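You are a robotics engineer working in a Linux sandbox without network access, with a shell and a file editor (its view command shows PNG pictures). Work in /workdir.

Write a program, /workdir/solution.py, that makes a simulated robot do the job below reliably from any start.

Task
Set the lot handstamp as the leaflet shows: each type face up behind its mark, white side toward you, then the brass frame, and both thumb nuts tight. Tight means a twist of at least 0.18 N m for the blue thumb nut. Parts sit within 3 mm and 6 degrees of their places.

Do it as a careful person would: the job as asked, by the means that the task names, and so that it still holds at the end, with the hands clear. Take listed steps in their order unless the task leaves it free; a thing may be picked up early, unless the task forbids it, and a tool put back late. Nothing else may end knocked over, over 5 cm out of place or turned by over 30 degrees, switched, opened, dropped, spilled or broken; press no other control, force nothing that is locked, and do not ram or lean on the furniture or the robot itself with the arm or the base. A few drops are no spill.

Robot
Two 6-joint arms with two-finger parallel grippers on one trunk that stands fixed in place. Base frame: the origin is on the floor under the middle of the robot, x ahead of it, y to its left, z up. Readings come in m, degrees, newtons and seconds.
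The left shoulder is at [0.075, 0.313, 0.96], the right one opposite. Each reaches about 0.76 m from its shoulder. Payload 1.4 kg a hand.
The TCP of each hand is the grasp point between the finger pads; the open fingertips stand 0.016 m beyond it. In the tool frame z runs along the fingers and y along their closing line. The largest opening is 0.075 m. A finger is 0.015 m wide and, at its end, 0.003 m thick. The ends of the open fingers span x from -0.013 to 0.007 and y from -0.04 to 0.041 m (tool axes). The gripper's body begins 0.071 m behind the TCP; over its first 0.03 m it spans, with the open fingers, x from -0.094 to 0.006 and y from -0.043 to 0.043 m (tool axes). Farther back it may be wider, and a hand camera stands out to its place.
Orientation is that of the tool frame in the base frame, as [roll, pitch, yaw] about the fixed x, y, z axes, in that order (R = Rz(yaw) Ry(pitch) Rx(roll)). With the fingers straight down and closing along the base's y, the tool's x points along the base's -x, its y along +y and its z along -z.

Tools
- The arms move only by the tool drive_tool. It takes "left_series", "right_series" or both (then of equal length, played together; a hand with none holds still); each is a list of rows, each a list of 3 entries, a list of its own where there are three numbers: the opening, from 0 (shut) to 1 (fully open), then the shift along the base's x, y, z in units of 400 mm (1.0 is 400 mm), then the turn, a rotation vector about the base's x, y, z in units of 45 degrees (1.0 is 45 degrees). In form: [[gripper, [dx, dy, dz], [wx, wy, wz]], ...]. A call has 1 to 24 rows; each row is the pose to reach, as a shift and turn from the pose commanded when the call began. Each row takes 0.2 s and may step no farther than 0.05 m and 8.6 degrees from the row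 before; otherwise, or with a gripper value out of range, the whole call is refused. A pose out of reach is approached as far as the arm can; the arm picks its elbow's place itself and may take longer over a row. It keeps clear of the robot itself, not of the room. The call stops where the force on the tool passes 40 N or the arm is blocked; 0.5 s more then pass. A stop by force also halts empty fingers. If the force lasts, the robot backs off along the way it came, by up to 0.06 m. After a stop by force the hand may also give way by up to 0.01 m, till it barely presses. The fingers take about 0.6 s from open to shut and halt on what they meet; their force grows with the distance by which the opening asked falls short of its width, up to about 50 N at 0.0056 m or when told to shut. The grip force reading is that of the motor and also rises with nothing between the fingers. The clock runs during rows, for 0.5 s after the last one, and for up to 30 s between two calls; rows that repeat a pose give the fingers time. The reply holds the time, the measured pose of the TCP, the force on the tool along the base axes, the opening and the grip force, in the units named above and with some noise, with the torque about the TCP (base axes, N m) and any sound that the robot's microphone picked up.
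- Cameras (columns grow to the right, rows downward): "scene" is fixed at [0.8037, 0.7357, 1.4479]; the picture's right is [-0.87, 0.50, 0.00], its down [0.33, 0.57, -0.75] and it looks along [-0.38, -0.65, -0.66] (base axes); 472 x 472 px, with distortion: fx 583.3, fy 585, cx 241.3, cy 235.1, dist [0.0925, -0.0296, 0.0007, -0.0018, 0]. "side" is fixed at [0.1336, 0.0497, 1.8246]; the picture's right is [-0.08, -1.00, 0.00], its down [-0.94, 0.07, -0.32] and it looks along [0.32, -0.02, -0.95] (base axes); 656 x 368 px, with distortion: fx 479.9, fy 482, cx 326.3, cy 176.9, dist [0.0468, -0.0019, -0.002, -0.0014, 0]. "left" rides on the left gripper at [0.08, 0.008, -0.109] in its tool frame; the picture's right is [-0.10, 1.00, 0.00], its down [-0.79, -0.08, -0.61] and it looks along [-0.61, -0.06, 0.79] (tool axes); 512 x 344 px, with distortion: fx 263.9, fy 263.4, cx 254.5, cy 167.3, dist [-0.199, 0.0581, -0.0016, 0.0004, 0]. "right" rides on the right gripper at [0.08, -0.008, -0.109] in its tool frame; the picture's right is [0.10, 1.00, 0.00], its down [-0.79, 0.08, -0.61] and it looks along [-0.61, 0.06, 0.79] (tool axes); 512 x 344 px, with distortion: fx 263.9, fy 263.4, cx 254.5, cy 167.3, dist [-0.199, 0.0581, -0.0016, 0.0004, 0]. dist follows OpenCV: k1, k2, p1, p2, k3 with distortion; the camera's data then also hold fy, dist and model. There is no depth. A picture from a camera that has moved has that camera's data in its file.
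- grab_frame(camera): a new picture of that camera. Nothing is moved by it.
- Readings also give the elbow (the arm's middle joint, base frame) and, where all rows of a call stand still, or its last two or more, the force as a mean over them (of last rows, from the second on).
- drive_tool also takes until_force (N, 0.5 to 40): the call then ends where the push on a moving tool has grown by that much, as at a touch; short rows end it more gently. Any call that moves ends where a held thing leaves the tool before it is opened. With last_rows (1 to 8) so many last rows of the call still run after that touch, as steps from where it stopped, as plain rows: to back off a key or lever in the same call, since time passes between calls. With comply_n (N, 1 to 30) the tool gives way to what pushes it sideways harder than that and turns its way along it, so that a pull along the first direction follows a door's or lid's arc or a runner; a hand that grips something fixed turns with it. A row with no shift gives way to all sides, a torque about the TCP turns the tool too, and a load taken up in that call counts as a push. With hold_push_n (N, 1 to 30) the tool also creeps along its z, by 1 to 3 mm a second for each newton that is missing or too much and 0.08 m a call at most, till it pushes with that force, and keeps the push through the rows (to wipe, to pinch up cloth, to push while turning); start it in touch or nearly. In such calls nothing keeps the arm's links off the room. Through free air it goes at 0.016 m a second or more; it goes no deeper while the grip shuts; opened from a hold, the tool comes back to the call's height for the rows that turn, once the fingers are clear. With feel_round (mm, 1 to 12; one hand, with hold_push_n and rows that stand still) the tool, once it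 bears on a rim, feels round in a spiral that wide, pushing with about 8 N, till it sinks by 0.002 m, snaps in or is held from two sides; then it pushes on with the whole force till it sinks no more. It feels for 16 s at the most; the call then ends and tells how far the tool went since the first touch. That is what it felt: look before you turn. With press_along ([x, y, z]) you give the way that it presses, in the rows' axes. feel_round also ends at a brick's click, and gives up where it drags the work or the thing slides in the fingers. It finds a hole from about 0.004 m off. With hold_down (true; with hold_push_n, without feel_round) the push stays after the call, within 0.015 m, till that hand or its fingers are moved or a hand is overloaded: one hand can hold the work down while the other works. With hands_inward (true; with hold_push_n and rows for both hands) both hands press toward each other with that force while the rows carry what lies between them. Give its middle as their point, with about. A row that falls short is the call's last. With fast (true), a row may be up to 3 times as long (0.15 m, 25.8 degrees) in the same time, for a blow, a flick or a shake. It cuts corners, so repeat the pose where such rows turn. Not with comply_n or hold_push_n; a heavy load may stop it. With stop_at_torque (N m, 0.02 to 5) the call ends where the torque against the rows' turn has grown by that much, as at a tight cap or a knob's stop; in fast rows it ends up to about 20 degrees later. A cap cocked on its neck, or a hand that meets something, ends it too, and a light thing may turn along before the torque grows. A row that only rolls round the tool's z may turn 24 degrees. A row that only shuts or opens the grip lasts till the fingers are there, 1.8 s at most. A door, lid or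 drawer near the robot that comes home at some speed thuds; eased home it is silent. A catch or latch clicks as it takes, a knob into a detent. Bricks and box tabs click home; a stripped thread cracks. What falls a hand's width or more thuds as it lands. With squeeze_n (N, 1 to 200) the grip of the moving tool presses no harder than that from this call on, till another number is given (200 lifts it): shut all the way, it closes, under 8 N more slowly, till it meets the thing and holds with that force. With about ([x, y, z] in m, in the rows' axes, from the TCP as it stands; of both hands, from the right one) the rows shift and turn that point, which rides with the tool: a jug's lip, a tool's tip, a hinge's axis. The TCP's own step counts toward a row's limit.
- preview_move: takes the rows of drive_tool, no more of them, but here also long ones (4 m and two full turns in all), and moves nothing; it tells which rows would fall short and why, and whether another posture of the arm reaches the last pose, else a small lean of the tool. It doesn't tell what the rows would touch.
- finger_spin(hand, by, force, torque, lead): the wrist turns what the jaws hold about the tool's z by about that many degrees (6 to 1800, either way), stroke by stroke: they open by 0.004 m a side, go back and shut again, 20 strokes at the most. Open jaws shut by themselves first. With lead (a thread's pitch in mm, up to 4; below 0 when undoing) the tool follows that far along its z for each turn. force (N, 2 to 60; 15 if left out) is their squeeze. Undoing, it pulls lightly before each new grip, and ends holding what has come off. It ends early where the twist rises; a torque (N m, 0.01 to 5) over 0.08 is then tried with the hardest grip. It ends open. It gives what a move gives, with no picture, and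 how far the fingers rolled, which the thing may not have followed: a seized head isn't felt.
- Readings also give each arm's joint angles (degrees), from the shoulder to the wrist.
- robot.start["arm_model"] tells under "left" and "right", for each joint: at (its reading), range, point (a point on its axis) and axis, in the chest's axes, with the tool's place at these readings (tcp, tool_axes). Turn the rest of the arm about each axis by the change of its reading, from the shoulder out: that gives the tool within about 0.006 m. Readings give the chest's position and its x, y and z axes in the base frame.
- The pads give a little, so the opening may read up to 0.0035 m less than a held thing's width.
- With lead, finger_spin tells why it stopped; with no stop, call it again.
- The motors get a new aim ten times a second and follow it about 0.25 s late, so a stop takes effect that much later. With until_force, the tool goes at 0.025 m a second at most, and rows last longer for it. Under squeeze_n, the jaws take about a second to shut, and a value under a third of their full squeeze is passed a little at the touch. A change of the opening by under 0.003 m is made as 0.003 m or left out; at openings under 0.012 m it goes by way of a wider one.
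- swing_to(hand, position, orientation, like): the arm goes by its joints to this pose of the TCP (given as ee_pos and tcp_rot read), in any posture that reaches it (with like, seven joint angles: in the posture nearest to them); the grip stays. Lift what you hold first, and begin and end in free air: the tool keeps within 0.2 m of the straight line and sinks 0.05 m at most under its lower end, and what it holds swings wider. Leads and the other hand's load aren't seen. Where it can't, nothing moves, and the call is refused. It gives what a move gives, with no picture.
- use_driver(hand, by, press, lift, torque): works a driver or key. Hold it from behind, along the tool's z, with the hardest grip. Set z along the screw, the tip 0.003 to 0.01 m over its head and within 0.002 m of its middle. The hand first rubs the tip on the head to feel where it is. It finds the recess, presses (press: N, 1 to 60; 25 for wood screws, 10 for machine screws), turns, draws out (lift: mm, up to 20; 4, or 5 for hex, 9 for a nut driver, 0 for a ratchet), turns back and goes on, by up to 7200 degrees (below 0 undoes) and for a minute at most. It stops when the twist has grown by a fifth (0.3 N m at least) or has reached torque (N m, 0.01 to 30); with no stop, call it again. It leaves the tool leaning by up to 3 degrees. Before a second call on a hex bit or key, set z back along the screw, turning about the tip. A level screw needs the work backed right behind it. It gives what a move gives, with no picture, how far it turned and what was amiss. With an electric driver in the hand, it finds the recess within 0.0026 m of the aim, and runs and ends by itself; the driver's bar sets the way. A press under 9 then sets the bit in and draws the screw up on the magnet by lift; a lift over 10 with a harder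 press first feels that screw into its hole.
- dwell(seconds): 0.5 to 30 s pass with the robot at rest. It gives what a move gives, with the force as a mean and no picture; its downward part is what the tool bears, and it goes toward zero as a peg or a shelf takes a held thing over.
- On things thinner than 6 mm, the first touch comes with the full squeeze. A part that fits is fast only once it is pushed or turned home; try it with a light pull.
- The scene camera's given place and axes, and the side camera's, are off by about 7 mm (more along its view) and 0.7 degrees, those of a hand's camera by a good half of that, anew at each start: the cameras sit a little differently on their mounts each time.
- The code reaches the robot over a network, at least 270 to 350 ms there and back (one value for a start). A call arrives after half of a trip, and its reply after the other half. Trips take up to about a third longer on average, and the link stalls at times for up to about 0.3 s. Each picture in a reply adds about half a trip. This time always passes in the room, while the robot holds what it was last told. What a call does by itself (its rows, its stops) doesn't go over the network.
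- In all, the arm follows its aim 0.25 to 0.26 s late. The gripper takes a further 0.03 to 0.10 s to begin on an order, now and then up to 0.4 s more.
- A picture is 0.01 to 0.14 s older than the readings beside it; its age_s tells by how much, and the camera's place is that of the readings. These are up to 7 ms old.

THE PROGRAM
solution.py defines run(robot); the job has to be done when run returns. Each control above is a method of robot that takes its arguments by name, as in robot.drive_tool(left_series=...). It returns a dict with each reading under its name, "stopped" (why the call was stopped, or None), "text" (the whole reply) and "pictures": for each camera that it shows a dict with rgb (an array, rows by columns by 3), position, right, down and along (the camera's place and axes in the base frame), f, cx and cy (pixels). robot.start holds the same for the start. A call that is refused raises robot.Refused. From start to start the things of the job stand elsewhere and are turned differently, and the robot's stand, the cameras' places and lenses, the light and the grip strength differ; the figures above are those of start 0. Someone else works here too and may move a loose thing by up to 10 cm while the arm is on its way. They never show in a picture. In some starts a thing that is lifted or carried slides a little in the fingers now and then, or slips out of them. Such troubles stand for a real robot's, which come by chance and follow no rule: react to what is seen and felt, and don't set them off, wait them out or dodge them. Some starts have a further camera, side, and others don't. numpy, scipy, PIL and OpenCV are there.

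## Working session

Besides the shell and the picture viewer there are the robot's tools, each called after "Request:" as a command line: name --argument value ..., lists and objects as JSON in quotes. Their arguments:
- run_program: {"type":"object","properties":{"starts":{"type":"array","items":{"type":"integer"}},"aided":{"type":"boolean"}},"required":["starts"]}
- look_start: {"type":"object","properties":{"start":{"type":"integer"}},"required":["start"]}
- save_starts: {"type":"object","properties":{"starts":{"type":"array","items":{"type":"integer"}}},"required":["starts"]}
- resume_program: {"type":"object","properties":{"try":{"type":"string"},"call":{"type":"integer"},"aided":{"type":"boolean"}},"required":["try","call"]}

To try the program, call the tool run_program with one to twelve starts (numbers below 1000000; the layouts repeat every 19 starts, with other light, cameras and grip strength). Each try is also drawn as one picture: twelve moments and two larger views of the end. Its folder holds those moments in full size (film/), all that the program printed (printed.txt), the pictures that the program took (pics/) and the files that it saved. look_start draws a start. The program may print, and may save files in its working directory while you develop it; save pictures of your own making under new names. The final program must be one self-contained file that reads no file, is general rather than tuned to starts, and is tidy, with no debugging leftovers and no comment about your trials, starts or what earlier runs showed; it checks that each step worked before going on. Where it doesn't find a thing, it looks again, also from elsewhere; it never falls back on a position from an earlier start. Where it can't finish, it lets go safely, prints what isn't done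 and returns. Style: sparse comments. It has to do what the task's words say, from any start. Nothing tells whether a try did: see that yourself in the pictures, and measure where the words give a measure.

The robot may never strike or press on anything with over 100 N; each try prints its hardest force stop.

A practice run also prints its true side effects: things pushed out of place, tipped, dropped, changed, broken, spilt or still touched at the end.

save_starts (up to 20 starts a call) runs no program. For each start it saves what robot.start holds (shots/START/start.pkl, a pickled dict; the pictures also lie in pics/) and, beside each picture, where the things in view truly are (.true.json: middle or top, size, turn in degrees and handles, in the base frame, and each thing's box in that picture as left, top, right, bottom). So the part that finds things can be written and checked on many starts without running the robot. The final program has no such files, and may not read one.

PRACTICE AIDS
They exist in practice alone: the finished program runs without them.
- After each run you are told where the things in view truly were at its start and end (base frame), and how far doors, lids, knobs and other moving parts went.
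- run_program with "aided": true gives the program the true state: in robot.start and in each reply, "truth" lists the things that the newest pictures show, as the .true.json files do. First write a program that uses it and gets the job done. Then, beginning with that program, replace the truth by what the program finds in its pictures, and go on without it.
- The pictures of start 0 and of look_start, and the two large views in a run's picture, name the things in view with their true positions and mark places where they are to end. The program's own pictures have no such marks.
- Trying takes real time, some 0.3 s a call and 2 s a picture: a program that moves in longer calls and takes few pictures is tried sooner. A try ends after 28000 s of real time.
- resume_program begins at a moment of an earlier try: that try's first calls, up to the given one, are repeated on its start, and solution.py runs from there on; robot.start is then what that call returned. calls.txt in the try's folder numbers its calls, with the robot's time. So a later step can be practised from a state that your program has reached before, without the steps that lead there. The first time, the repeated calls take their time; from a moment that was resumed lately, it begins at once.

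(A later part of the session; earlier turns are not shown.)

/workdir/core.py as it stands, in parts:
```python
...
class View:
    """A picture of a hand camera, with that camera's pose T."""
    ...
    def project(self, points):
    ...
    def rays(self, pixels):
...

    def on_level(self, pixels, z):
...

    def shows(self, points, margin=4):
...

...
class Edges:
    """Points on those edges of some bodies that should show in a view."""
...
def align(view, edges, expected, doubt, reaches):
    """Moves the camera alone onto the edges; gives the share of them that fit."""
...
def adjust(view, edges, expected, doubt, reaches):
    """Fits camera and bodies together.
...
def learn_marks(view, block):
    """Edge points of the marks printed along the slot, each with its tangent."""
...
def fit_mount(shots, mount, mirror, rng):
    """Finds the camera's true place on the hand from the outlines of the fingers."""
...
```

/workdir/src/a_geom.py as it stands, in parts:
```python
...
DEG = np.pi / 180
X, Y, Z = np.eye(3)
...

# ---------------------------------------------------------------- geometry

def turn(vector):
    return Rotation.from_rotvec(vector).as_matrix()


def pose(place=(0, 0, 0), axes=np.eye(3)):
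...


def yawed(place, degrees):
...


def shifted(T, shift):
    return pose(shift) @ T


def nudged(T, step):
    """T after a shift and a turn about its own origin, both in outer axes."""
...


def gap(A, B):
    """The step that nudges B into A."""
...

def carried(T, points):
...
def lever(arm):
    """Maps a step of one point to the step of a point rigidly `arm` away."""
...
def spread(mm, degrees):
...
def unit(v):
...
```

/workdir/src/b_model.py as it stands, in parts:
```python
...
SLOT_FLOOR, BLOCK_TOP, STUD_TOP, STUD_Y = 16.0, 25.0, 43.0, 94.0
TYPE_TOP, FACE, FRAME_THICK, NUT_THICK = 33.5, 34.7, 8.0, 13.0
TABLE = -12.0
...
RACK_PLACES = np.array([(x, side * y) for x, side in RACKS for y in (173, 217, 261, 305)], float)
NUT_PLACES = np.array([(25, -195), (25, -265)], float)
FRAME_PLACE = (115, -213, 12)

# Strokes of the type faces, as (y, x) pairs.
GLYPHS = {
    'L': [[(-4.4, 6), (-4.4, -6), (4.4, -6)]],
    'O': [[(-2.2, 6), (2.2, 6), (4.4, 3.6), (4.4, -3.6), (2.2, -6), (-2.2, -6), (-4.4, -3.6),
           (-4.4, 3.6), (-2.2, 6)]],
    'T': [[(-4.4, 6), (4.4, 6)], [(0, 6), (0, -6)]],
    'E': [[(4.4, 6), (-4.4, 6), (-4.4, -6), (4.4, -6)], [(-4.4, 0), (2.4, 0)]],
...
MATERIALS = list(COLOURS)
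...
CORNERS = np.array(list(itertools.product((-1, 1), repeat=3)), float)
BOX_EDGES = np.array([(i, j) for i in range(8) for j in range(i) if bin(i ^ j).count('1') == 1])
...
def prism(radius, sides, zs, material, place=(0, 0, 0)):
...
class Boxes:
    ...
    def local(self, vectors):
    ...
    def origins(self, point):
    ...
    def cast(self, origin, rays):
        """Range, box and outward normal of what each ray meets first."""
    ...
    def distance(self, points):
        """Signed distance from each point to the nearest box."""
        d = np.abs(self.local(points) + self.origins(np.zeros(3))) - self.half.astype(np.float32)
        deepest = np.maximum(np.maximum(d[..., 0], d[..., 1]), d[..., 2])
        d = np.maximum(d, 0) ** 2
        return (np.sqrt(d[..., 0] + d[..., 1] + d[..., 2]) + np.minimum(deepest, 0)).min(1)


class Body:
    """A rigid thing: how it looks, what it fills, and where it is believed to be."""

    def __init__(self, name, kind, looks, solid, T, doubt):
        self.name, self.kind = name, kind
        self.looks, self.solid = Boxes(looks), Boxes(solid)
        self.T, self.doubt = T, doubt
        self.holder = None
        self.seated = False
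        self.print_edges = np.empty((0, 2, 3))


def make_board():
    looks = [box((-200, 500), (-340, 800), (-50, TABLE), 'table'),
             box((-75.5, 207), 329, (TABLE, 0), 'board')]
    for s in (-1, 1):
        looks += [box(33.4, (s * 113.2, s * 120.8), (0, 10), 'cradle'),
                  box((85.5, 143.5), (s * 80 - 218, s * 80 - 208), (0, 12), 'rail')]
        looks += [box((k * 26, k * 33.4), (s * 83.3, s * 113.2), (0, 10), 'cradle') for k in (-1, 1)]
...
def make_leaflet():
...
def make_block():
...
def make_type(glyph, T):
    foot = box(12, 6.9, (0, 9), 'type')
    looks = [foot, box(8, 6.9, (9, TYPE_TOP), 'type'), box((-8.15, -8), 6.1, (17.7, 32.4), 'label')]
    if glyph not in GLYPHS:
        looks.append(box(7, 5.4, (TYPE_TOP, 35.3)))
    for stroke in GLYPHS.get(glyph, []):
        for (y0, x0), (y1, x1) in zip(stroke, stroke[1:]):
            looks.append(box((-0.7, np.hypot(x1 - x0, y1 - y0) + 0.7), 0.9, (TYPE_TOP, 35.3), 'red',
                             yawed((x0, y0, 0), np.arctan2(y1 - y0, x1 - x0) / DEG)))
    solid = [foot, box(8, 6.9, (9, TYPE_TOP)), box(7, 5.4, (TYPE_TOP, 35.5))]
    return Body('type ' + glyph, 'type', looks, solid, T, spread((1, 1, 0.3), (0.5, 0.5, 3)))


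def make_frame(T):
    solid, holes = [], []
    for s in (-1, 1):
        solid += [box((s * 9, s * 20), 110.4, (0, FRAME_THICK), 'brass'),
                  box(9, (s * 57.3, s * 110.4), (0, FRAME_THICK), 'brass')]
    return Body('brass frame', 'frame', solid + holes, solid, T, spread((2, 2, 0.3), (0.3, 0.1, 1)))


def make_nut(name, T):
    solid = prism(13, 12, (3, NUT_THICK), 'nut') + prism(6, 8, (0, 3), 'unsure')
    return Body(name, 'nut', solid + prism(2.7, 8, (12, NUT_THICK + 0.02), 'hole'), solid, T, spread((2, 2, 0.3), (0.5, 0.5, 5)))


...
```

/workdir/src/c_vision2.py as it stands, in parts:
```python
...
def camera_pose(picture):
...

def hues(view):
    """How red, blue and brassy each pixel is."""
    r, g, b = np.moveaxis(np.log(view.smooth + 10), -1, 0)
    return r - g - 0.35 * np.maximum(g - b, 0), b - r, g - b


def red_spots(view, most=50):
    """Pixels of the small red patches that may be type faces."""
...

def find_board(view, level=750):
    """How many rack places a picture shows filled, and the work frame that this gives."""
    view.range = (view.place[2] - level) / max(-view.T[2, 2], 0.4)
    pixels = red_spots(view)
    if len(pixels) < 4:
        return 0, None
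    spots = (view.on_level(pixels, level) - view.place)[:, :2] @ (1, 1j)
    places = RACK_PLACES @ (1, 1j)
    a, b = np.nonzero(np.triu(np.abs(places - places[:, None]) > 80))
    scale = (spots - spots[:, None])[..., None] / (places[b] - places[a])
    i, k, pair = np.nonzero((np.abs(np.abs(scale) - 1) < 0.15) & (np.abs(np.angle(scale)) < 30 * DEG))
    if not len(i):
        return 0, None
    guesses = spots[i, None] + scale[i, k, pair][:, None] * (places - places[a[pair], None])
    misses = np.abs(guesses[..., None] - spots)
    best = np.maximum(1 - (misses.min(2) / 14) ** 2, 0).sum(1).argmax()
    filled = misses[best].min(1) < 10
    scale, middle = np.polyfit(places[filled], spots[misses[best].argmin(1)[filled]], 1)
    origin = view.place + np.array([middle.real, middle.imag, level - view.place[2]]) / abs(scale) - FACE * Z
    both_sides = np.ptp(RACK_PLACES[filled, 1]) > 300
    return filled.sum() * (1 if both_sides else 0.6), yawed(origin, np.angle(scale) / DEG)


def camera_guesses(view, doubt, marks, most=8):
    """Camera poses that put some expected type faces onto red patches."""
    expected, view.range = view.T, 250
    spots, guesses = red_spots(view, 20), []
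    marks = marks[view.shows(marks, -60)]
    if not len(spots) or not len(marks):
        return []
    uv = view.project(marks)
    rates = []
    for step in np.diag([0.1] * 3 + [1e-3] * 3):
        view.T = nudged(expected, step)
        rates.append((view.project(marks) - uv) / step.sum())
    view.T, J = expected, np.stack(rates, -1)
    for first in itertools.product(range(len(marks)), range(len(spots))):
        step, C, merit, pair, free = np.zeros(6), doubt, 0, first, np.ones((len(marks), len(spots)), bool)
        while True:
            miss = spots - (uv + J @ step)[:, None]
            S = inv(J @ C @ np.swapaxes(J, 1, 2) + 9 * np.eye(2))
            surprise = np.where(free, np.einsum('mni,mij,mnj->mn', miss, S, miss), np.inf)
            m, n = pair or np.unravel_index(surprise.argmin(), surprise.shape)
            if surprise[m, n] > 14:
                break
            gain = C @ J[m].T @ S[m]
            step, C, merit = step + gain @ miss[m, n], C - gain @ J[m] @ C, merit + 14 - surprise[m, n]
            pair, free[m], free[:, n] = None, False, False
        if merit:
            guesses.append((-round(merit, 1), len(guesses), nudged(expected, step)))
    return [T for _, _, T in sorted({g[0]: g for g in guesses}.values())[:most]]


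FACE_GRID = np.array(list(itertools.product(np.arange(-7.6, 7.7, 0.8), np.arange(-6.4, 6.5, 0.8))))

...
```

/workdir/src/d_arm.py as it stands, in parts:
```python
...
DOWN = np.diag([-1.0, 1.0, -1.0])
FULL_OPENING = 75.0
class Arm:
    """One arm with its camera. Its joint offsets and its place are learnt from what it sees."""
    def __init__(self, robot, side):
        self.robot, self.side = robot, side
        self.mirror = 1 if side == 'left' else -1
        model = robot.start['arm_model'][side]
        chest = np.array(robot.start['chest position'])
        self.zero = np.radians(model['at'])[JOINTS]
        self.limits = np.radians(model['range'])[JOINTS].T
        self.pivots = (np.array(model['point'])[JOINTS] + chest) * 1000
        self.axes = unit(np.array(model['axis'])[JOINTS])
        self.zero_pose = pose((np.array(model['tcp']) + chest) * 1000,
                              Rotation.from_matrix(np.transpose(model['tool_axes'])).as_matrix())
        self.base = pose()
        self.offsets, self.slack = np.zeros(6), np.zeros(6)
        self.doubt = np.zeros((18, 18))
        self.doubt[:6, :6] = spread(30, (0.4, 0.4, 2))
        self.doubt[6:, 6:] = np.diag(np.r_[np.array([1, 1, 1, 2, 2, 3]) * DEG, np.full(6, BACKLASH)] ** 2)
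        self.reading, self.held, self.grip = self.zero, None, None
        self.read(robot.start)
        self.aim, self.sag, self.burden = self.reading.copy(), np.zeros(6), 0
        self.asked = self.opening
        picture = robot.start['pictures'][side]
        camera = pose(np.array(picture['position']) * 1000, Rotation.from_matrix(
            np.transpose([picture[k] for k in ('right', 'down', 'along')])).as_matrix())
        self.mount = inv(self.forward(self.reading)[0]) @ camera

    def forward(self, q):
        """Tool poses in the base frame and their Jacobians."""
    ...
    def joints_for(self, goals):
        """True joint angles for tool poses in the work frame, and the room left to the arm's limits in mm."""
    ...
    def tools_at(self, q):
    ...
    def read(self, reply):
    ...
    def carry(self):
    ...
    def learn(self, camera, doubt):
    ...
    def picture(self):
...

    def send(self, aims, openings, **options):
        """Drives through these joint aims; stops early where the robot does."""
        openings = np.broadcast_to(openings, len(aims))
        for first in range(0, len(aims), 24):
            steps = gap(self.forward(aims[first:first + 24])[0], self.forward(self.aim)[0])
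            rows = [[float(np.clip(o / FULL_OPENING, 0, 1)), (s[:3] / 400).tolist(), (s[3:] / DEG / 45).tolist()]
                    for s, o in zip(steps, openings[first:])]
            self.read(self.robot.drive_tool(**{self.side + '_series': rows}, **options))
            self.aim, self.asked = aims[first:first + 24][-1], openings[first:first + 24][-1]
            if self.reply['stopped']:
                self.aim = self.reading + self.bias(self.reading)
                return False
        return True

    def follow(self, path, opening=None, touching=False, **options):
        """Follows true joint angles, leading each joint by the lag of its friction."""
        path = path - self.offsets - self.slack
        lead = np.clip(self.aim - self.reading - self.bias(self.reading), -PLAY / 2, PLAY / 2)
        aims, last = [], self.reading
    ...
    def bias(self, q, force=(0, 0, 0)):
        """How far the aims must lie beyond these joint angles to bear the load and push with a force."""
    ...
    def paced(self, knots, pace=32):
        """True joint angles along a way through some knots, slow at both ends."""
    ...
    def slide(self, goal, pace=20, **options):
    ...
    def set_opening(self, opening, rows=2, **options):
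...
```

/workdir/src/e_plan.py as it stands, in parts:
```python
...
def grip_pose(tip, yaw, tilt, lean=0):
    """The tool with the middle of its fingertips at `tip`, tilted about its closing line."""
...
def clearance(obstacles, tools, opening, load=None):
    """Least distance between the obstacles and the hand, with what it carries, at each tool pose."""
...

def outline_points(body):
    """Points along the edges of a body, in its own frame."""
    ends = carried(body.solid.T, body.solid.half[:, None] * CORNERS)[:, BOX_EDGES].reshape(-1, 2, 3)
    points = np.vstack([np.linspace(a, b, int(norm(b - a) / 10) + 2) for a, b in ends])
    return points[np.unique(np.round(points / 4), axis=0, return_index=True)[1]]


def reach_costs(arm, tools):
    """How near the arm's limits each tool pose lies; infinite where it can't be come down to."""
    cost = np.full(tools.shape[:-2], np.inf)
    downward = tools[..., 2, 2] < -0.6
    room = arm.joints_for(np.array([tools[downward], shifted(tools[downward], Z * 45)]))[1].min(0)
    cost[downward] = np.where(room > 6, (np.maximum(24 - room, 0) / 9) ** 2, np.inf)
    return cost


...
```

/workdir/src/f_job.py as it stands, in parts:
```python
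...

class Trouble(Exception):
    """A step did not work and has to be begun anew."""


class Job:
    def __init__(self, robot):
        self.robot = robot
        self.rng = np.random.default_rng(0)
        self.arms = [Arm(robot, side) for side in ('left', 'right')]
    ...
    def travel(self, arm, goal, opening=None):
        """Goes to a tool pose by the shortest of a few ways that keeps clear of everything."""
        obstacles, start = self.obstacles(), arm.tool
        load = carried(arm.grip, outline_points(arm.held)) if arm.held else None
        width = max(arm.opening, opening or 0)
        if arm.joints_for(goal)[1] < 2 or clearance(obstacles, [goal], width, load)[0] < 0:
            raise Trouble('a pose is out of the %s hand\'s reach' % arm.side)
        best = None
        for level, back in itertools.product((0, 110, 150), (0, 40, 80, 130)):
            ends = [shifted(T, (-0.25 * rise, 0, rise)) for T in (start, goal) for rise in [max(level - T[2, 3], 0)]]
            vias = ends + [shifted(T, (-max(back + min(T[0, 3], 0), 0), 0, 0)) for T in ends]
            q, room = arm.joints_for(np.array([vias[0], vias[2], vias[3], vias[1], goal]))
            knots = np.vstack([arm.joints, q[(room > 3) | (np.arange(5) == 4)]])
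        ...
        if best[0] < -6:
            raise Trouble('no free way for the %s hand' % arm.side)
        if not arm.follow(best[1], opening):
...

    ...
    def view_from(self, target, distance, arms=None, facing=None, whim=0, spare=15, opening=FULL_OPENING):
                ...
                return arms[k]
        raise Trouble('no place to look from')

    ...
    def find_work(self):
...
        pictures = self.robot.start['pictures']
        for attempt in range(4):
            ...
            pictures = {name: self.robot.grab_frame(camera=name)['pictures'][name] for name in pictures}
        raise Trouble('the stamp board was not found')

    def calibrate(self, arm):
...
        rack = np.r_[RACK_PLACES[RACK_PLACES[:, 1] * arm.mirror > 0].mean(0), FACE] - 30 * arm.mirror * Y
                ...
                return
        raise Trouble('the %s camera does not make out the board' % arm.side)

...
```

```bash
cd /workdir; cp -r src tmp/src_old; python - <<'E'
s=open('src/a_geom.py').read()
s=s.replace('''

# ---------------------------------------------------------------- geometry
''','''

class Trouble(Exception):
    """A step did not work and has to be begun anew."""


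# ---------------------------------------------------------------- geometry
''')
s=s.replace('''def shifted(T, shift):''','''def yaw_of(T):
    return np.arctan2(T[..., 1, 0], T[..., 0, 0]) / DEG


def shifted(T, shift):''')
open('src/a_geom.py','w').write(s)

s=open('src/b_model.py').read()
s=s.replace("""NUT_PLACES = np.array([(25, -195), (25, -265)], float)
FRAME_PLACE = (115, -213, 12)
""","""LEVELS = (0, TABLE, 12, SLOT_FLOOR, BLOCK_TOP, BLOCK_TOP + FRAME_THICK)
NUT, FRAME, UNREAD = 'thumb nut', 'brass frame', 'type ?'
""")
s=s.replace('''        return (np.sqrt(d[..., 0] + d[..., 1] + d[..., 2]) + np.minimum(deepest, 0)).min(1)
''','''        return (np.sqrt(d[..., 0] + d[..., 1] + d[..., 2]) + np.minimum(deepest, 0)).min(1)

    def tops(self, points):
        """Height of the highest of these upright boxes under or over each point."""
        inside = (np.abs(self.local(points) + self.origins(np.zeros(3))) < self.half)[..., :2].all(-1)
        return np.where(inside, self.T[:, 2, 3] + self.half[:, 2], -np.inf).max(1)

    def skin(self, spacing):
        """Points on the outside, their outward normals as long as their areas, and their materials."""
        rows = []
        for T, half, material in zip(self.T, self.half, self.material):
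            counts = np.ceil(2 * half / spacing)
            axes = [(2 * np.arange(n) + 1 - n) * h / n for n, h in zip(counts, half)]
            for k, s in itertools.product(range(3), (-1, 1)):
                points = carried(T, np.array(list(itertools.product(*axes[:k], [s * half[k]], *axes[k + 1:]))))
                normal = s * T[:3, k] * np.prod(np.delete(2 * half / counts, k))
                rows += [(*point, *normal, material) for point in points]
        rows = np.array(rows)
        rows = rows[self.distance(rows[:, :3] + 0.1 * unit(rows[:, 3:6])) > 0.05]
        return rows[:, :3], rows[:, 3:6], rows[:, 6].astype(int)
''')
s=s.replace('''        self.seated = False
        self.print_edges = np.empty((0, 2, 3))
''','''        self.seated = self.sure = False
        self.visits = 0
        self.print_edges = np.empty((0, 2, 3))

    @functools.cached_property
    def skin(self):
        return self.looks.skin(5 if self.kind == 'frame' else 2.5)

    @functools.cached_property
    def outline(self):
        """Points along the edges, in the body's own frame."""
        ends = carried(self.solid.T, self.solid.half[:, None] * CORNERS)[:, BOX_EDGES].reshape(-1, 2, 3)
        points = np.vstack([np.linspace(a, b, int(norm(b - a) / 10) + 2) for a, b in ends])
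        return points[np.unique(np.round(points / 4), axis=0, return_index=True)[1]]

    @property
    def middle(self):
        return carried(self.T, self.outline).mean(0)

    @property
    def standing_type(self):
        return self.kind == 'type' and self.T[2, 2] > 0.9

    def attitudes(self):
        """The ways it may lie, as poses over a point of the ground under its middle."""
        turns = [90 * X, -90 * X, 99.3 * Y, -99.3 * Y] if self.kind == 'type' else [0 * X]
        for R in (turn(vector * DEG) for vector in turns):
            points = self.outline @ R.T
            yield pose(-np.r_[(points.min(0) + points.max(0))[:2] / 2, points[:, 2].min()], R)
''')
s=s.replace('''    solid, holes = [], []
''','''    solid = []
''').replace("Body('brass frame', 'frame', solid + holes, solid, T, spread((2, 2, 0.3), (0.3, 0.1, 1)))","Body(FRAME, 'frame', solid, solid, T, spread((2, 2, 1), (1, 0.3, 1.5)))")
s=s.replace("def make_nut(name, T):","def make_nut(T):").replace("""    return Body(name, 'nut', solid + prism(2.7, 8, (12, NUT_THICK + 0.02), 'hole'), solid, T, spread((2, 2, 0.3), (0.5, 0.5, 5)))""","""    looks = solid + prism(2.7, 8, (12, NUT_THICK + 0.02), 'hole')
    return Body(NUT, 'nut', looks, solid, T, spread((2, 2, 0.7), (1.5, 1.5, 5)))""")
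s=s.replace("looks, solid, T, spread((1, 1, 0.3), (0.5, 0.5, 3)))","looks, solid, T, spread((1.5, 1.5, 0.7), (1.5, 1.5, 3)))")
open('src/b_model.py','w').write(s)

s=open('src/c_vision2.py').read()
a=s.index('def hues(view):'); b=s.index('def find_board')
s=s[:a]+'''def red_spots(view, distance, most):
    """Pixels of the small red patches that may be type faces about that far away."""
    r, g, b = np.moveaxis(np.log(view.smooth + 10), -1, 0)
    scale = view.focal[0] / distance
    red = cv2.GaussianBlur(r - g - 0.35 * np.maximum(g - b, 0), (0, 0), max(3 * scale, 1))
    size = int(12 * scale) * 2 + 1
    rise = cv2.morphologyEx(red, cv2.MORPH_TOPHAT, np.ones((2 * size + 1,) * 2))
    peak = (rise >= cv2.dilate(rise, np.ones((size, size)))) & (rise > 0.1) & (view.hidden == 0)
    rows, columns = np.nonzero(peak & (red > np.median(red) + 0.08))
    return np.c_[columns, rows][np.argsort(-rise[rows, columns])[:most]].astype(float)


'''+s[b:]
s=s.replace('''    view.range = (view.place[2] - level) / max(-view.T[2, 2], 0.4)
    pixels = red_spots(view)
''','''    pixels = red_spots(view, (view.place[2] - level) / max(-view.T[2, 2], 0.4), 50)
''').replace('''    expected, view.range = view.T, 250
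    spots, guesses = red_spots(view, 20), []
''','''    expected, spots, guesses = view.T, red_spots(view, 250, 20), []
''')
s=s[:s.index('FACE_GRID =')]+'''def board_tint(view, bodies):
    """The logarithms of the lit board's colour in a camera."""
    scene = Boxes([b for body in bodies for b in body.looks.placed(body.T)])
    rows, columns = (8 * index for index in np.nonzero(view.hidden[::8, ::8] == 0))
    reach, first, normal = scene.cast(view.place, view.rays(np.c_[columns, rows]))
    on_board = np.isfinite(reach) & (scene.material[first] == MATERIALS.index('board')) & (normal[:, 2] > 0.7)
    logs = np.log(view.smooth[rows[on_board], columns[on_board]] + 10)
    return np.median(logs[logs.mean(1) >= np.median(logs.mean(1))], 0)


def paints(view, tint):
    """How much each pixel looks like each material of the parts, from -1 to 1."""
    r, g, b = np.moveaxis(np.log(view.smooth + 10) - tint, -1, 0)
    level = (r + g + b) / 3
    around = cv2.morphologyEx(level, cv2.MORPH_CLOSE, np.ones((61, 61)))
    red = (r - g - 0.35 * np.maximum(g - b, 0) - 0.25) / 0.15
    blue, brass = (b - g - 0.42) / 0.15, (g - b - 0.5) / 0.1
    black = np.minimum.reduce([(-0.9 - level) / 0.3, (around - level - 0.5) / 0.2, -blue, -brass, np.ones_like(r)])
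    white = np.minimum((level + 1.1) / 0.3, (b - g - 0.03) / 0.06)
    maps = {'type': black, 'label': white, 'red': red, 'unsure': np.maximum(red, black / 2), 'nut': blue,
            'hole': blue, 'brass': brass}
    return np.clip([maps.get(material, 0 * r) for material in MATERIALS], -1, 1)


def likeness(view, paint, body, poses):
    """For each pose, the pixels that speak for a body there less those against, and all that it covers."""
    points, normals, materials = body.skin
    placed = carried(poses, points)
    sight = view.place - placed
    facing = (normals @ np.swapaxes(poses[:, :3, :3], 1, 2) * sight).sum(-1)
    pixels = np.maximum(facing, 0) / norm(sight, axis=-1) ** 3 * view.focal[0] ** 2 * view.shows(placed, 1)
    uv = np.clip(np.round(view.project(placed)).astype(int), 0, np.array(paint.shape[:0:-1]) - 1)
    return (pixels * paint[materials, uv[..., 1], uv[..., 0]]).sum(1), pixels.sum(1)


def fit_shape(view, paint, body, seeds, attitude, sizes, rng):
    """Seeks the pose `seed @ attitude` that is most like the picture, by steps in the seed's own axes."""
    poses = np.array(seeds)
    for shrink in (1, 1, 0.6, 0.35, 0.2, 0.1, 0):
        support, covered = likeness(view, paint, body, poses @ attitude)
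        k = support.argmax()
        steps = np.vstack([np.zeros(6), rng.normal(0, shrink, (60, 6)) * sizes])
        poses = poses[k] @ np.array([nudged(np.eye(4), step) for step in steps])
    return support[k], support[k] / (covered[k] + 1), poses[0] @ attitude


def patches(mask, least):
    """The middle pixels of a mask's patches, the largest first."""
    joined = cv2.morphologyEx(mask.astype(np.uint8), cv2.MORPH_CLOSE, np.ones((3, 3)))
    stats = cv2.connectedComponentsWithStats(joined)[2][1:]
    return [s[:2] + (s[2:4] - 1) / 2 for s in sorted(stats, key=lambda s: -s[4]) if s[4] >= least]


@functools.cache
def face_patterns(blur):
    patterns = []
    for strokes in GLYPHS.values():
        canvas = np.zeros((241, 241), np.uint8)
        cv2.polylines(canvas, [np.round(np.array(s) * 10 + 120).astype(np.int32) for s in strokes], False, 255, 20)
        patterns.append(cv2.GaussianBlur(canvas.astype(np.float32), (0, 0), blur * 10)[44:197:4, 56:185:4].copy())
    return patterns


class Face:
    """What the top of an upright type near a place reads as, its white side included."""

    YAWS = np.arange(0, 360, 4)
    NAMES = np.array(['type ' + glyph for glyph in GLYPHS])
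    GRID = 0.4 * np.moveaxis(np.mgrid[-29:30, -26:27, :1][..., 0], 0, -1)

    def __init__(self, view, place):
        red = view.smooth[..., 0] - view.smooth[..., 1]
        patterns = face_patterns(round(0.3 + 0.7 * norm(place - view.place) / view.focal[0], 1))
        turns = np.array([yawed(place, yaw) for yaw in self.YAWS])
        maps = np.array([[cv2.matchTemplate(patch, pattern, cv2.TM_CCOEFF_NORMED) for pattern in patterns]
                         for patch in (view.sample(view.project(carried(T, self.GRID)), red) for T in turns)])

        def best():
            k, g = np.unravel_index(self.fits.argmax(), self.fits.shape)
            shift = 0.4 * (np.array(np.unravel_index(maps[k, g].argmax(), maps.shape[2:])) - 10)
            return str(self.NAMES[g]), maps[k, g].max(), turns[k] @ pose((*shift, -FACE))

        self.fits = maps.max((2, 3))
        self.fits += 0.05 * self.white_sides(view, best()[2][:3, 3])[:, None]
        self.name, self.fit, self.T = best()

    def white_sides(self, view, foot):
        """For each yaw, from -1 to 1, how well the flank toward the camera agrees with it."""
        turns = np.array([yawed(foot, yaw) for yaw in self.YAWS])
        flank = carried(turns, np.array(list(itertools.product([-8], range(-4, 5, 2), range(10, 31, 2))), float))
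        shade = np.log(view.sample(view.project(flank)).mean(-1).clip(0) + 10).reshape(len(turns), 5, -1)
        contrast = np.percentile(shade[..., 5:], 70, (1, 2)) - np.percentile(shade[..., :3], 30, (1, 2))
        facing = -turns[:, :3, 0] @ unit(view.place - foot - 25 * Z)
        white = np.clip((contrast - 0.6) / 0.3, -1, 1) * np.clip(5 * facing - 1, 0, 1) * view.shows(flank).all(1)
        return white - np.roll(white, len(white) // 2)

    def lead(self, name, T):
        """By how much a type of a name, turned as in a pose, fits better than any other."""
        off = np.abs((self.YAWS - yaw_of(T) + 180) % 360 - 180)[:, None]
        own = self.NAMES == name
        return self.fits[own & (off < 9)].max(initial=0) - self.fits[~own | (off > 40)].max()
'''
open('src/c_vision2.py','w').write(s)

s=open('src/e_plan.py').read()
a=s.index('def outline_points'); b=s.index('def reach_costs')
s=s[:a]+s[b:]
open('src/e_plan.py','w').write(s.rstrip()+'\n')

s=open('src/d_arm.py').read()
s=s.replace('''    def send(self, aims, openings, **options):
        """Drives through these joint aims; stops early where the robot does."""''','''    def send(self, aims, openings, may_stop=False, **options):
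        """Drives through these joint aims, and tells whether it got to their end."""''')
s=s.replace('''                self.aim = self.reading + self.bias(self.reading)
                return False
        return True
''','''                self.aim = self.reading + self.bias(self.reading)
                if not may_stop:
                    raise Trouble(self.reply['stopped'])
                return False
            if self.held and not may_stop and self.opening < self.way.width - 6:
                raise Trouble('the %s has slipped out of the fingers' % self.held.name)
        return True
''')
s=s.replace("self.reading, self.held, self.grip = self.zero, None, None","self.reading = self.zero\n        self.held = self.grip = self.way = self.tint = None")
s=s.replace('''        picture = robot.start['pictures'][side]
        camera = pose(np.array(picture['position']) * 1000, Rotation.from_matrix(
            np.transpose([picture[k] for k in ('right', 'down', 'along')])).as_matrix())
        self.mount = inv(self.forward(self.reading)[0]) @ camera
''','''        self.mount = inv(self.forward(self.reading)[0]) @ camera_pose(robot.start['pictures'][side])
''')
open('src/d_arm.py','w').write(s)
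E
rm src/f_job.py; cat > src/f_bench.py <<'E'


# ------------------------------------------------------------------- bench

class Bench:
    """The arms and all that is known of the things before them."""

    def __init__(self, robot):
        self.robot = robot
        self.rng = np.random.default_rng(0)
        self.arms = [Arm(robot, side) for side in ('left', 'right')]
        self.board, self.block = make_board(), make_block()
        self.bodies = [self.board, self.block, make_leaflet()]
        self.active = self.view = None
        self.found, self.last_seen = {}, {}
        self.type_fell = False

    def loose(self):
        return [b for b in self.bodies if b.kind != 'fixed' and b.holder is None and not b.seated]

    def obstacles(self, *without):
        return Boxes([b for body in self.bodies if body.holder is None and body not in without
                      for b in body.solid.placed(body.T)])

    def forget(self, body):
        self.bodies.remove(body)
        self.last_seen[body.name] = body.middle

    # Moving

    def travel(self, arm, goal, opening=None):
        """Goes to a tool pose by the shortest of a few ways that keeps clear of everything."""
        obstacles, start = self.obstacles(), arm.tool
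        load = carried(arm.grip, arm.held.outline) if arm.held else None
        width = max(arm.opening, opening or 0)
        if arm.joints_for(goal)[1] < 2 or clearance(obstacles, [goal], width, load)[0] < 0:
            raise Trouble('a pose is out of the %s hand\'s reach' % arm.side)
        best = -np.inf, None
        for level, back in itertools.product((0, 110, 150), (0, 40, 80, 130)):
            ends = [shifted(T, (-0.25 * rise, 0, rise)) for T in (start, goal) for rise in [max(level - T[2, 3], 0)]]
            vias = ends + [shifted(T, (-max(back + min(T[0, 3], 0), 0), 0, 0)) for T in ends]
            q, room = arm.joints_for(np.array([vias[0], vias[2], vias[3], vias[1], goal]))
            path = arm.paced(np.vstack([arm.joints, q[(room > 3) | (np.arange(5) == 4)]]))
            tools = arm.tools_at(path)
            needed = np.minimum.reduce([np.full(len(path), 14.0)] + [
                clearance(obstacles, [T], width, load)[0] - 1.5 + 0.2 * norm(tools[:, :3, 3] - T[:3, 3], axis=1)
                for T in (start, goal)])
            best = max(best, ((clearance(obstacles, tools, width, load) - needed).min(), path), key=by_first)
            if best[0] >= 0:
                break
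        if best[0] < -6:
            raise Trouble('no free way for the %s hand' % arm.side)
        arm.follow(best[1], opening)

    def park(self, arm):
        goal = arm.base @ pose((230, 480 * arm.mirror, 950), DOWN)
        if norm(gap(goal, arm.tool)[:3]) > 40:
            self.travel(arm, goal)

    def use(self, arm):
        if self.active is not arm:
            self.park(self.arms[1 - self.arms.index(arm)])
            self.active = arm

    def view_from(self, target, distance, arms=None, facing=None, whim=0, spare=15, opening=FULL_OPENING):
        """Brings a hand to where a point lies some way beyond its fingertips, in its camera's sight."""
        ways = np.array(list(itertools.product(range(-120, 121, 20), range(-20, 41, 15), (1, 1.35))))
        tools = np.array([grip_pose(target, yaw, tilt) @ pose(-Z * distance * far) for yaw, tilt, far in ways])
        yaws, tilts, fars = ways.T
        taste = (yaws / 60) ** 2 if facing is None else 12 * np.sin((yaws - facing) * DEG) ** 2
        taste = taste + ((tilts - 12) / 20) ** 2 + 6 * (fars - 1) + whim * self.rng.random(len(ways))
        arms, obstacles = arms or self.arms, self.obstacles()
        costs = np.array([reach_costs(arm, tools) + taste + 1.5 * (arm is not self.active) for arm in arms])
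        for k, i in zip(*np.unravel_index(np.argsort(costs, None)[:np.isfinite(costs).sum()], costs.shape)):
            eye = (tools[i] @ arms[k].mount)[:3, 3]
            if (clearance(obstacles, tools[i:i + 1], opening)[0] > spare
                    and obstacles.cast(eye, unit(target - eye)[None])[0][0] > norm(target - eye) - 45):
                self.use(arms[k])
                self.travel(arms[k], tools[i], opening)
                return arms[k]
        raise Trouble('no place to look from')

    # Seeing

    def place_camera(self, view, doubt):
        """Moves a view's camera to where the things at rest fit best; gives the share of edges that do."""
        expected = view.T
        edges = Edges(view, self.bodies, 5, [body for body in self.bodies if body.holder is None])
        if len(edges) < 30:
            return 0

        def tried(start, reaches=(8, 5, 3, 2)):
            view.T = start
            return align(view, edges, expected, doubt, reaches), view.T

        best = tried(expected)
        if best[0] < 0.7 or np.trace(doubt[:3, :3]) > 200:
            faces = np.array([carried(b.T, FACE * Z[None])[0] for b in self.bodies if b.kind == 'type'])
            view.T = expected
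            best = max([best] + [tried(T) for T in camera_guesses(view, 2 * doubt, faces.reshape(-1, 3))], key=by_first)
        for k in range(60):
            if best[0] > 0.7 - 0.004 * k:
                break
            centre, size = (best[1], 0.1) if k % 2 else (expected, 1 + k / 10)
            start = nudged(centre, self.rng.multivariate_normal(np.zeros(6), size * doubt))
            best = max(best, tried(start, (12, 8, 5, 3, 2)), key=by_first)
        view.T = best[1]
        return best[0]

    def look(self, arm):
        """Takes a picture and updates the arm's calibration and the things in view; false if it can't."""
        view = self.view = arm.picture()
        expected, doubt = view.T, arm.camera_doubt()
        self.found = {}
        self.share = self.place_camera(view, doubt)
        if self.share < 0.4:
            return False
        if arm.held:
            self.follow_held(arm, view)
        self.edges = Edges(view, self.bodies)
        camera_doubt, found = adjust(view, self.edges, expected, doubt, (5, 4, 3, 3, 2, 2))
        arm.learn(view.T, camera_doubt)
        for body, (T, body_doubt, count, share) in found.items():
            self.found[body] = count, share
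            if count < 12 or share < 0.45 or body is self.board:
                continue
            if body.holder:
                arm.grip = arm.mount @ inv(view.T) @ T
            else:
                body.T, body.doubt = T, (body_doubt + body.doubt) / 2
                body.sure |= not body.standing_type and count > 25 and share > 0.6
        arm.carry()
        return True

    def follow_held(self, arm, view):
        """Puts the held thing where a view shows it, in case it has slid between the pads."""
        body, pads = arm.held, view.T @ inv(arm.mount) @ pose(10 * Z)
        attitude = pose(-10 * Z) @ arm.grip
        A = lever((pads @ attitude)[:3, 3] - pads[:3, 3]) @ np.kron(np.eye(2), pads[:3, :3])

        def fitted(T, slack):
            body.T, body.doubt = T, A @ spread((0.4 * slack, 0.3, 0.25 * slack), (0.4, 0.7 * slack, 0.4)) @ A.T
            edges = Edges(view, self.bodies, only=[body])
            if len(edges) < 12:
                return 0, T
            T, _, count, share = adjust(view, edges, view.T, spread(0.001, 0.001), (5, 4, 3, 2, 2))[1][body]
            return share * min(count / 25, 1), T

        kept = fitted(pads @ attitude, 1)
        best = kept[0] + 0.1, pads @ attitude
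        if kept[0] < 0.7:
            sizes = np.array([3, 0, 3, 0, 8 * DEG, 0])
            shape = fit_shape(view, paints(view, arm.tint), body, [pads], attitude, sizes, self.rng)[2]
            best = max(best, fitted(pads @ attitude, 6), fitted(shape, 4), key=by_first)
        fitted(best[1] if best[0] > 0.5 else pads @ attitude, 1)
        arm.grip = arm.mount @ inv(view.T) @ body.T

    def in_sight(self, points, body=None, farthest=330):
        """The share of some points that the last picture shows."""
        sight = points - self.view.place
        reach = self.obstacles(body).cast(self.view.place, unit(sight))[0]
        return np.mean(self.view.shows(points) & (norm(sight, axis=1) < np.minimum(reach + 4, farthest)))

    def is_borne(self, points):
        """Whether a thing with this outline would rest on the board or beside it."""
        frames = [b for b in self.bodies if b.seated and b.kind == 'frame']
        ground = Boxes([b for body in [self.board, self.block] + frames for b in body.solid.placed(body.T)])
        tops = ground.tops(points - 5 * unit((points - points.mean(0)) * (1, 1, 0)))
        behind_leaflet = points[:, 0].mean() > 66 and points[:, 1].mean() > -80
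        return abs(tops.max() - points[:, 2].min()) < 4 and points[:, 0].mean() < 250 and not behind_leaflet

    def covered_by(self, bodies):
        """The pixels of the last picture that some bodies or the hand cover."""
        mask = self.view.hidden.copy()
        for body in bodies:
            points = carried(body.T, body.outline)
            if self.view.shows(points, 0).any():
                cv2.fillConvexPoly(mask, cv2.convexHull(np.round(self.view.project(points)).astype(np.int32)), 1)
        return cv2.dilate(mask, np.ones((7, 7), np.uint8)) > 0

    def take_stock(self, arm):
        """Looks, forgets the parts that have left their places and adds those that are new."""
        if not self.look(arm):
            return
        paint, before = paints(self.view, arm.tint), list(self.bodies)
        for body in self.loose():
            if body.standing_type:
                continue
            support, covered = likeness(self.view, paint, body, body.T[None])
            count, share = self.found.get(body, (0, 1))
            shown = self.in_sight(carried(body.T, body.outline), body)
            if shown > 0.3 and (support[0] < 0.1 * covered[0] or count > 25 and share < 0.35):
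                self.forget(body)
        self.read_types(paint[MATERIALS.index('red')] > 0)
        self.spot_parts(paint, 'nut', make_nut)
        self.spot_parts(paint, 'brass', make_frame)
        if self.type_fell:
            self.spot_parts(paint, 'type', functools.partial(make_type, '?'))
        if any(body not in before for body in self.bodies):
            self.look(arm)

    def read_types(self, red):
        view, top = self.view, CORNERS * (7, 6, 0) + FACE * Z
        standing = [b for b in self.loose() if b.standing_type]
        missing = [b for b in standing if self.in_sight(carried(b.T, top), b, 300) == 1]
        for pixel in patches(red & ~self.covered_by(b for b in self.bodies if b.seated or b.holder), 10):
            places = [view.on_level([pixel], level + FACE)[0] for level in LEVELS]
            faces = [Face(view, p) for p in places if norm(p - view.place) < 320
                     and self.is_borne(p + top - 2 * FACE * Z) and view.shows(p + top - FACE * Z).all()]
            face = max(faces, key=lambda f: f.fit - abs(f.T[2, 3]) / 1000, default=None)
            if face is None or face.fit < 0.7:
                continue
            close = norm(face.T[:3, 3] + FACE * Z - view.place) < 260
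            body = min(standing, key=lambda b: norm((b.T - face.T)[:2, 3]), default=None)
            away = norm((body.T - face.T)[:2, 3]) if body else np.inf
            if away < 11:
                missing = [b for b in missing if b is not body]
                lead = face.lead(body.name, body.T)
                if away < 3 and lead > -0.04 * body.sure or body.sure and not close:
                    body.sure |= close and lead > 0.04
                    continue
                standing.remove(body)
                self.forget(body)
            new = make_type(face.name[-1], face.T)
            new.sure, new.visits = close and face.lead(face.name, face.T) > 0.04, body.visits if away < 11 else 0
            self.bodies.append(new)
        for body in missing:
            self.forget(body)

    def spot_parts(self, paint, material, make):
        """Adds parts that lie flat, from patches of their colour that nothing known accounts for."""
        view, sample = self.view, make(pose())
        known = [b for b in self.bodies if b.kind == sample.kind or b.kind != 'fixed' and material == 'type']
        mask = (paint[MATERIALS.index(material)] > 0.3) & ~self.covered_by(known)
        size = np.ptp(sample.outline, axis=0).max()
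        for pixel in patches(cv2.erode(mask.astype(np.uint8), np.ones((3, 3))), 60)[:5]:
            fits = []
            for level, attitude in itertools.product(LEVELS, sample.attitudes()):
                place = view.on_level([pixel], level + 7)[0] - 7 * Z
                seeds = [yawed(place, yaw) for yaw in range(0, 360, 15)]
                seeds = [T for T in seeds if self.is_borne(carried(T @ attitude, sample.outline))]
                if seeds and norm(place - view.place) < 380:
                    sizes = np.array([3, size / 12, 0, 0, 0, 8 * DEG])
                    fits.append(fit_shape(view, paint, sample, seeds, attitude, sizes, self.rng))
            for _, purity, T in sorted(fits, key=by_first, reverse=True):
                points = carried(T, sample.outline)
                if purity > 0.45 and self.is_borne(points) and self.in_sight(points, farthest=400) > 0.5:
                    if self.obstacles(self.board, self.block).distance(points).min() > -3:
                        self.bodies.append(make(T))
                    break

    def find(self, name, near=np.zeros(3)):
        """The loose part of a name, or else a fallen type that may be it; looks for it as far as needed."""
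        grid = np.array(list(itertools.product((-120, -10), range(-290, 291, 145), [15])) + [(120, -160, 15), (120, -290, 15)])
        last = self.last_seen.get(name)
        places = sorted(grid, key=lambda p: norm(p - (near if last is None else last)))
        places = ([] if last is None else [np.r_[last[:2], 15]]) + places + places
        kin = name.split()[0]
        while True:
            parts = [b for b in self.loose() if b.name.startswith(kin)]
            parts.sort(key=lambda b: (b.name != name, norm(b.middle - near)))
            for body in parts:
                if body.sure and body.name in (name, UNREAD):
                    return body
            doubtful = [b for b in parts if not b.sure and b.visits < 3]
            try:
                if doubtful:
                    body = doubtful[0]
                    body.visits += 1
                    arm = self.view_from(body.middle, 110 if body.kind == 'frame' else 55, whim=4 * (body.visits - 1),
                                         facing=yaw_of(body.T) if body.standing_type else None)
                elif places:
                    arm = self.view_from(places.pop(0), 90, whim=4 * (len(places) < len(grid)))
                else:
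                    break
                self.take_stock(arm)
            except Trouble:
                continue
        raise Trouble('the %s was not found' % name)

    # Getting to know the place

    def find_work(self):
        """Places the work frame roughly, from the red type faces in their racks."""
        pictures = self.robot.start['pictures']
        for attempt in range(4):
            finds = {name: find_board(View(p, camera_pose(p))) for name, p in pictures.items()}
            good = [T for name, (filled, T) in finds.items()
                    if filled >= 7 and (attempt or name not in ('left', 'right'))]
            if good:
                origin = nudged(good[0], np.mean([gap(T, good[0]) for T in good], 0))
                for arm in self.arms:
                    arm.base = inv(origin)
                return
            for arm in self.arms[:attempt]:
                arm.slide(grip_pose((300, (300 - 40 * attempt) * arm.mirror, 1020), -20 * arm.mirror, 0))
            pictures = {name: self.robot.grab_frame(camera=name)['pictures'][name] for name in pictures}
        raise Trouble('the stamp board was not found')

    def calibrate(self, arm, target):
        """Fits a hand's camera to its fingers, and the arm to the board."""
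        mount = arm.mount
        for whim in (0, 3, 6, 9):
            self.view_from(target, 150, [arm], whim=whim, spare=40, opening=30)
            shots = [(arm.picture(), arm.opening)]
            arm.set_opening(FULL_OPENING)
            score, arm.mount = fit_mount(shots + [(arm.picture(), arm.opening)], mount, arm.mirror, self.rng)
            if score > 0.45 - 0.04 * whim and self.look(arm):
                arm.tint = board_tint(self.view, self.bodies)
                return
        raise Trouble('the %s camera does not make out the board' % arm.side)

    def survey(self):
        self.find_work()
        self.bodies += [make_type('?', pose((*place, 0))) for place in RACK_PLACES]
        for arm in self.arms:
            rack = np.r_[RACK_PLACES[RACK_PLACES[:, 1] * arm.mirror > 0].mean(0), FACE]
            self.calibrate(arm, rack - 30 * arm.mirror * Y)
            self.take_stock(self.view_from(rack, 70, [arm]))
        self.find(FRAME, np.array([120, -200, 15]))
        for whim in (0, 3, 6):
            arm = self.view_from(BLOCK_TOP * Z, 60, whim=whim)
            if self.look(arm) and self.look(arm) and self.found.get(self.block, (0, 0))[1] > 0.7:
                self.block.print_edges = learn_marks(self.view, self.block)
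                return
        raise Trouble('the block was not made out')
E
```

```text
(no output)
```

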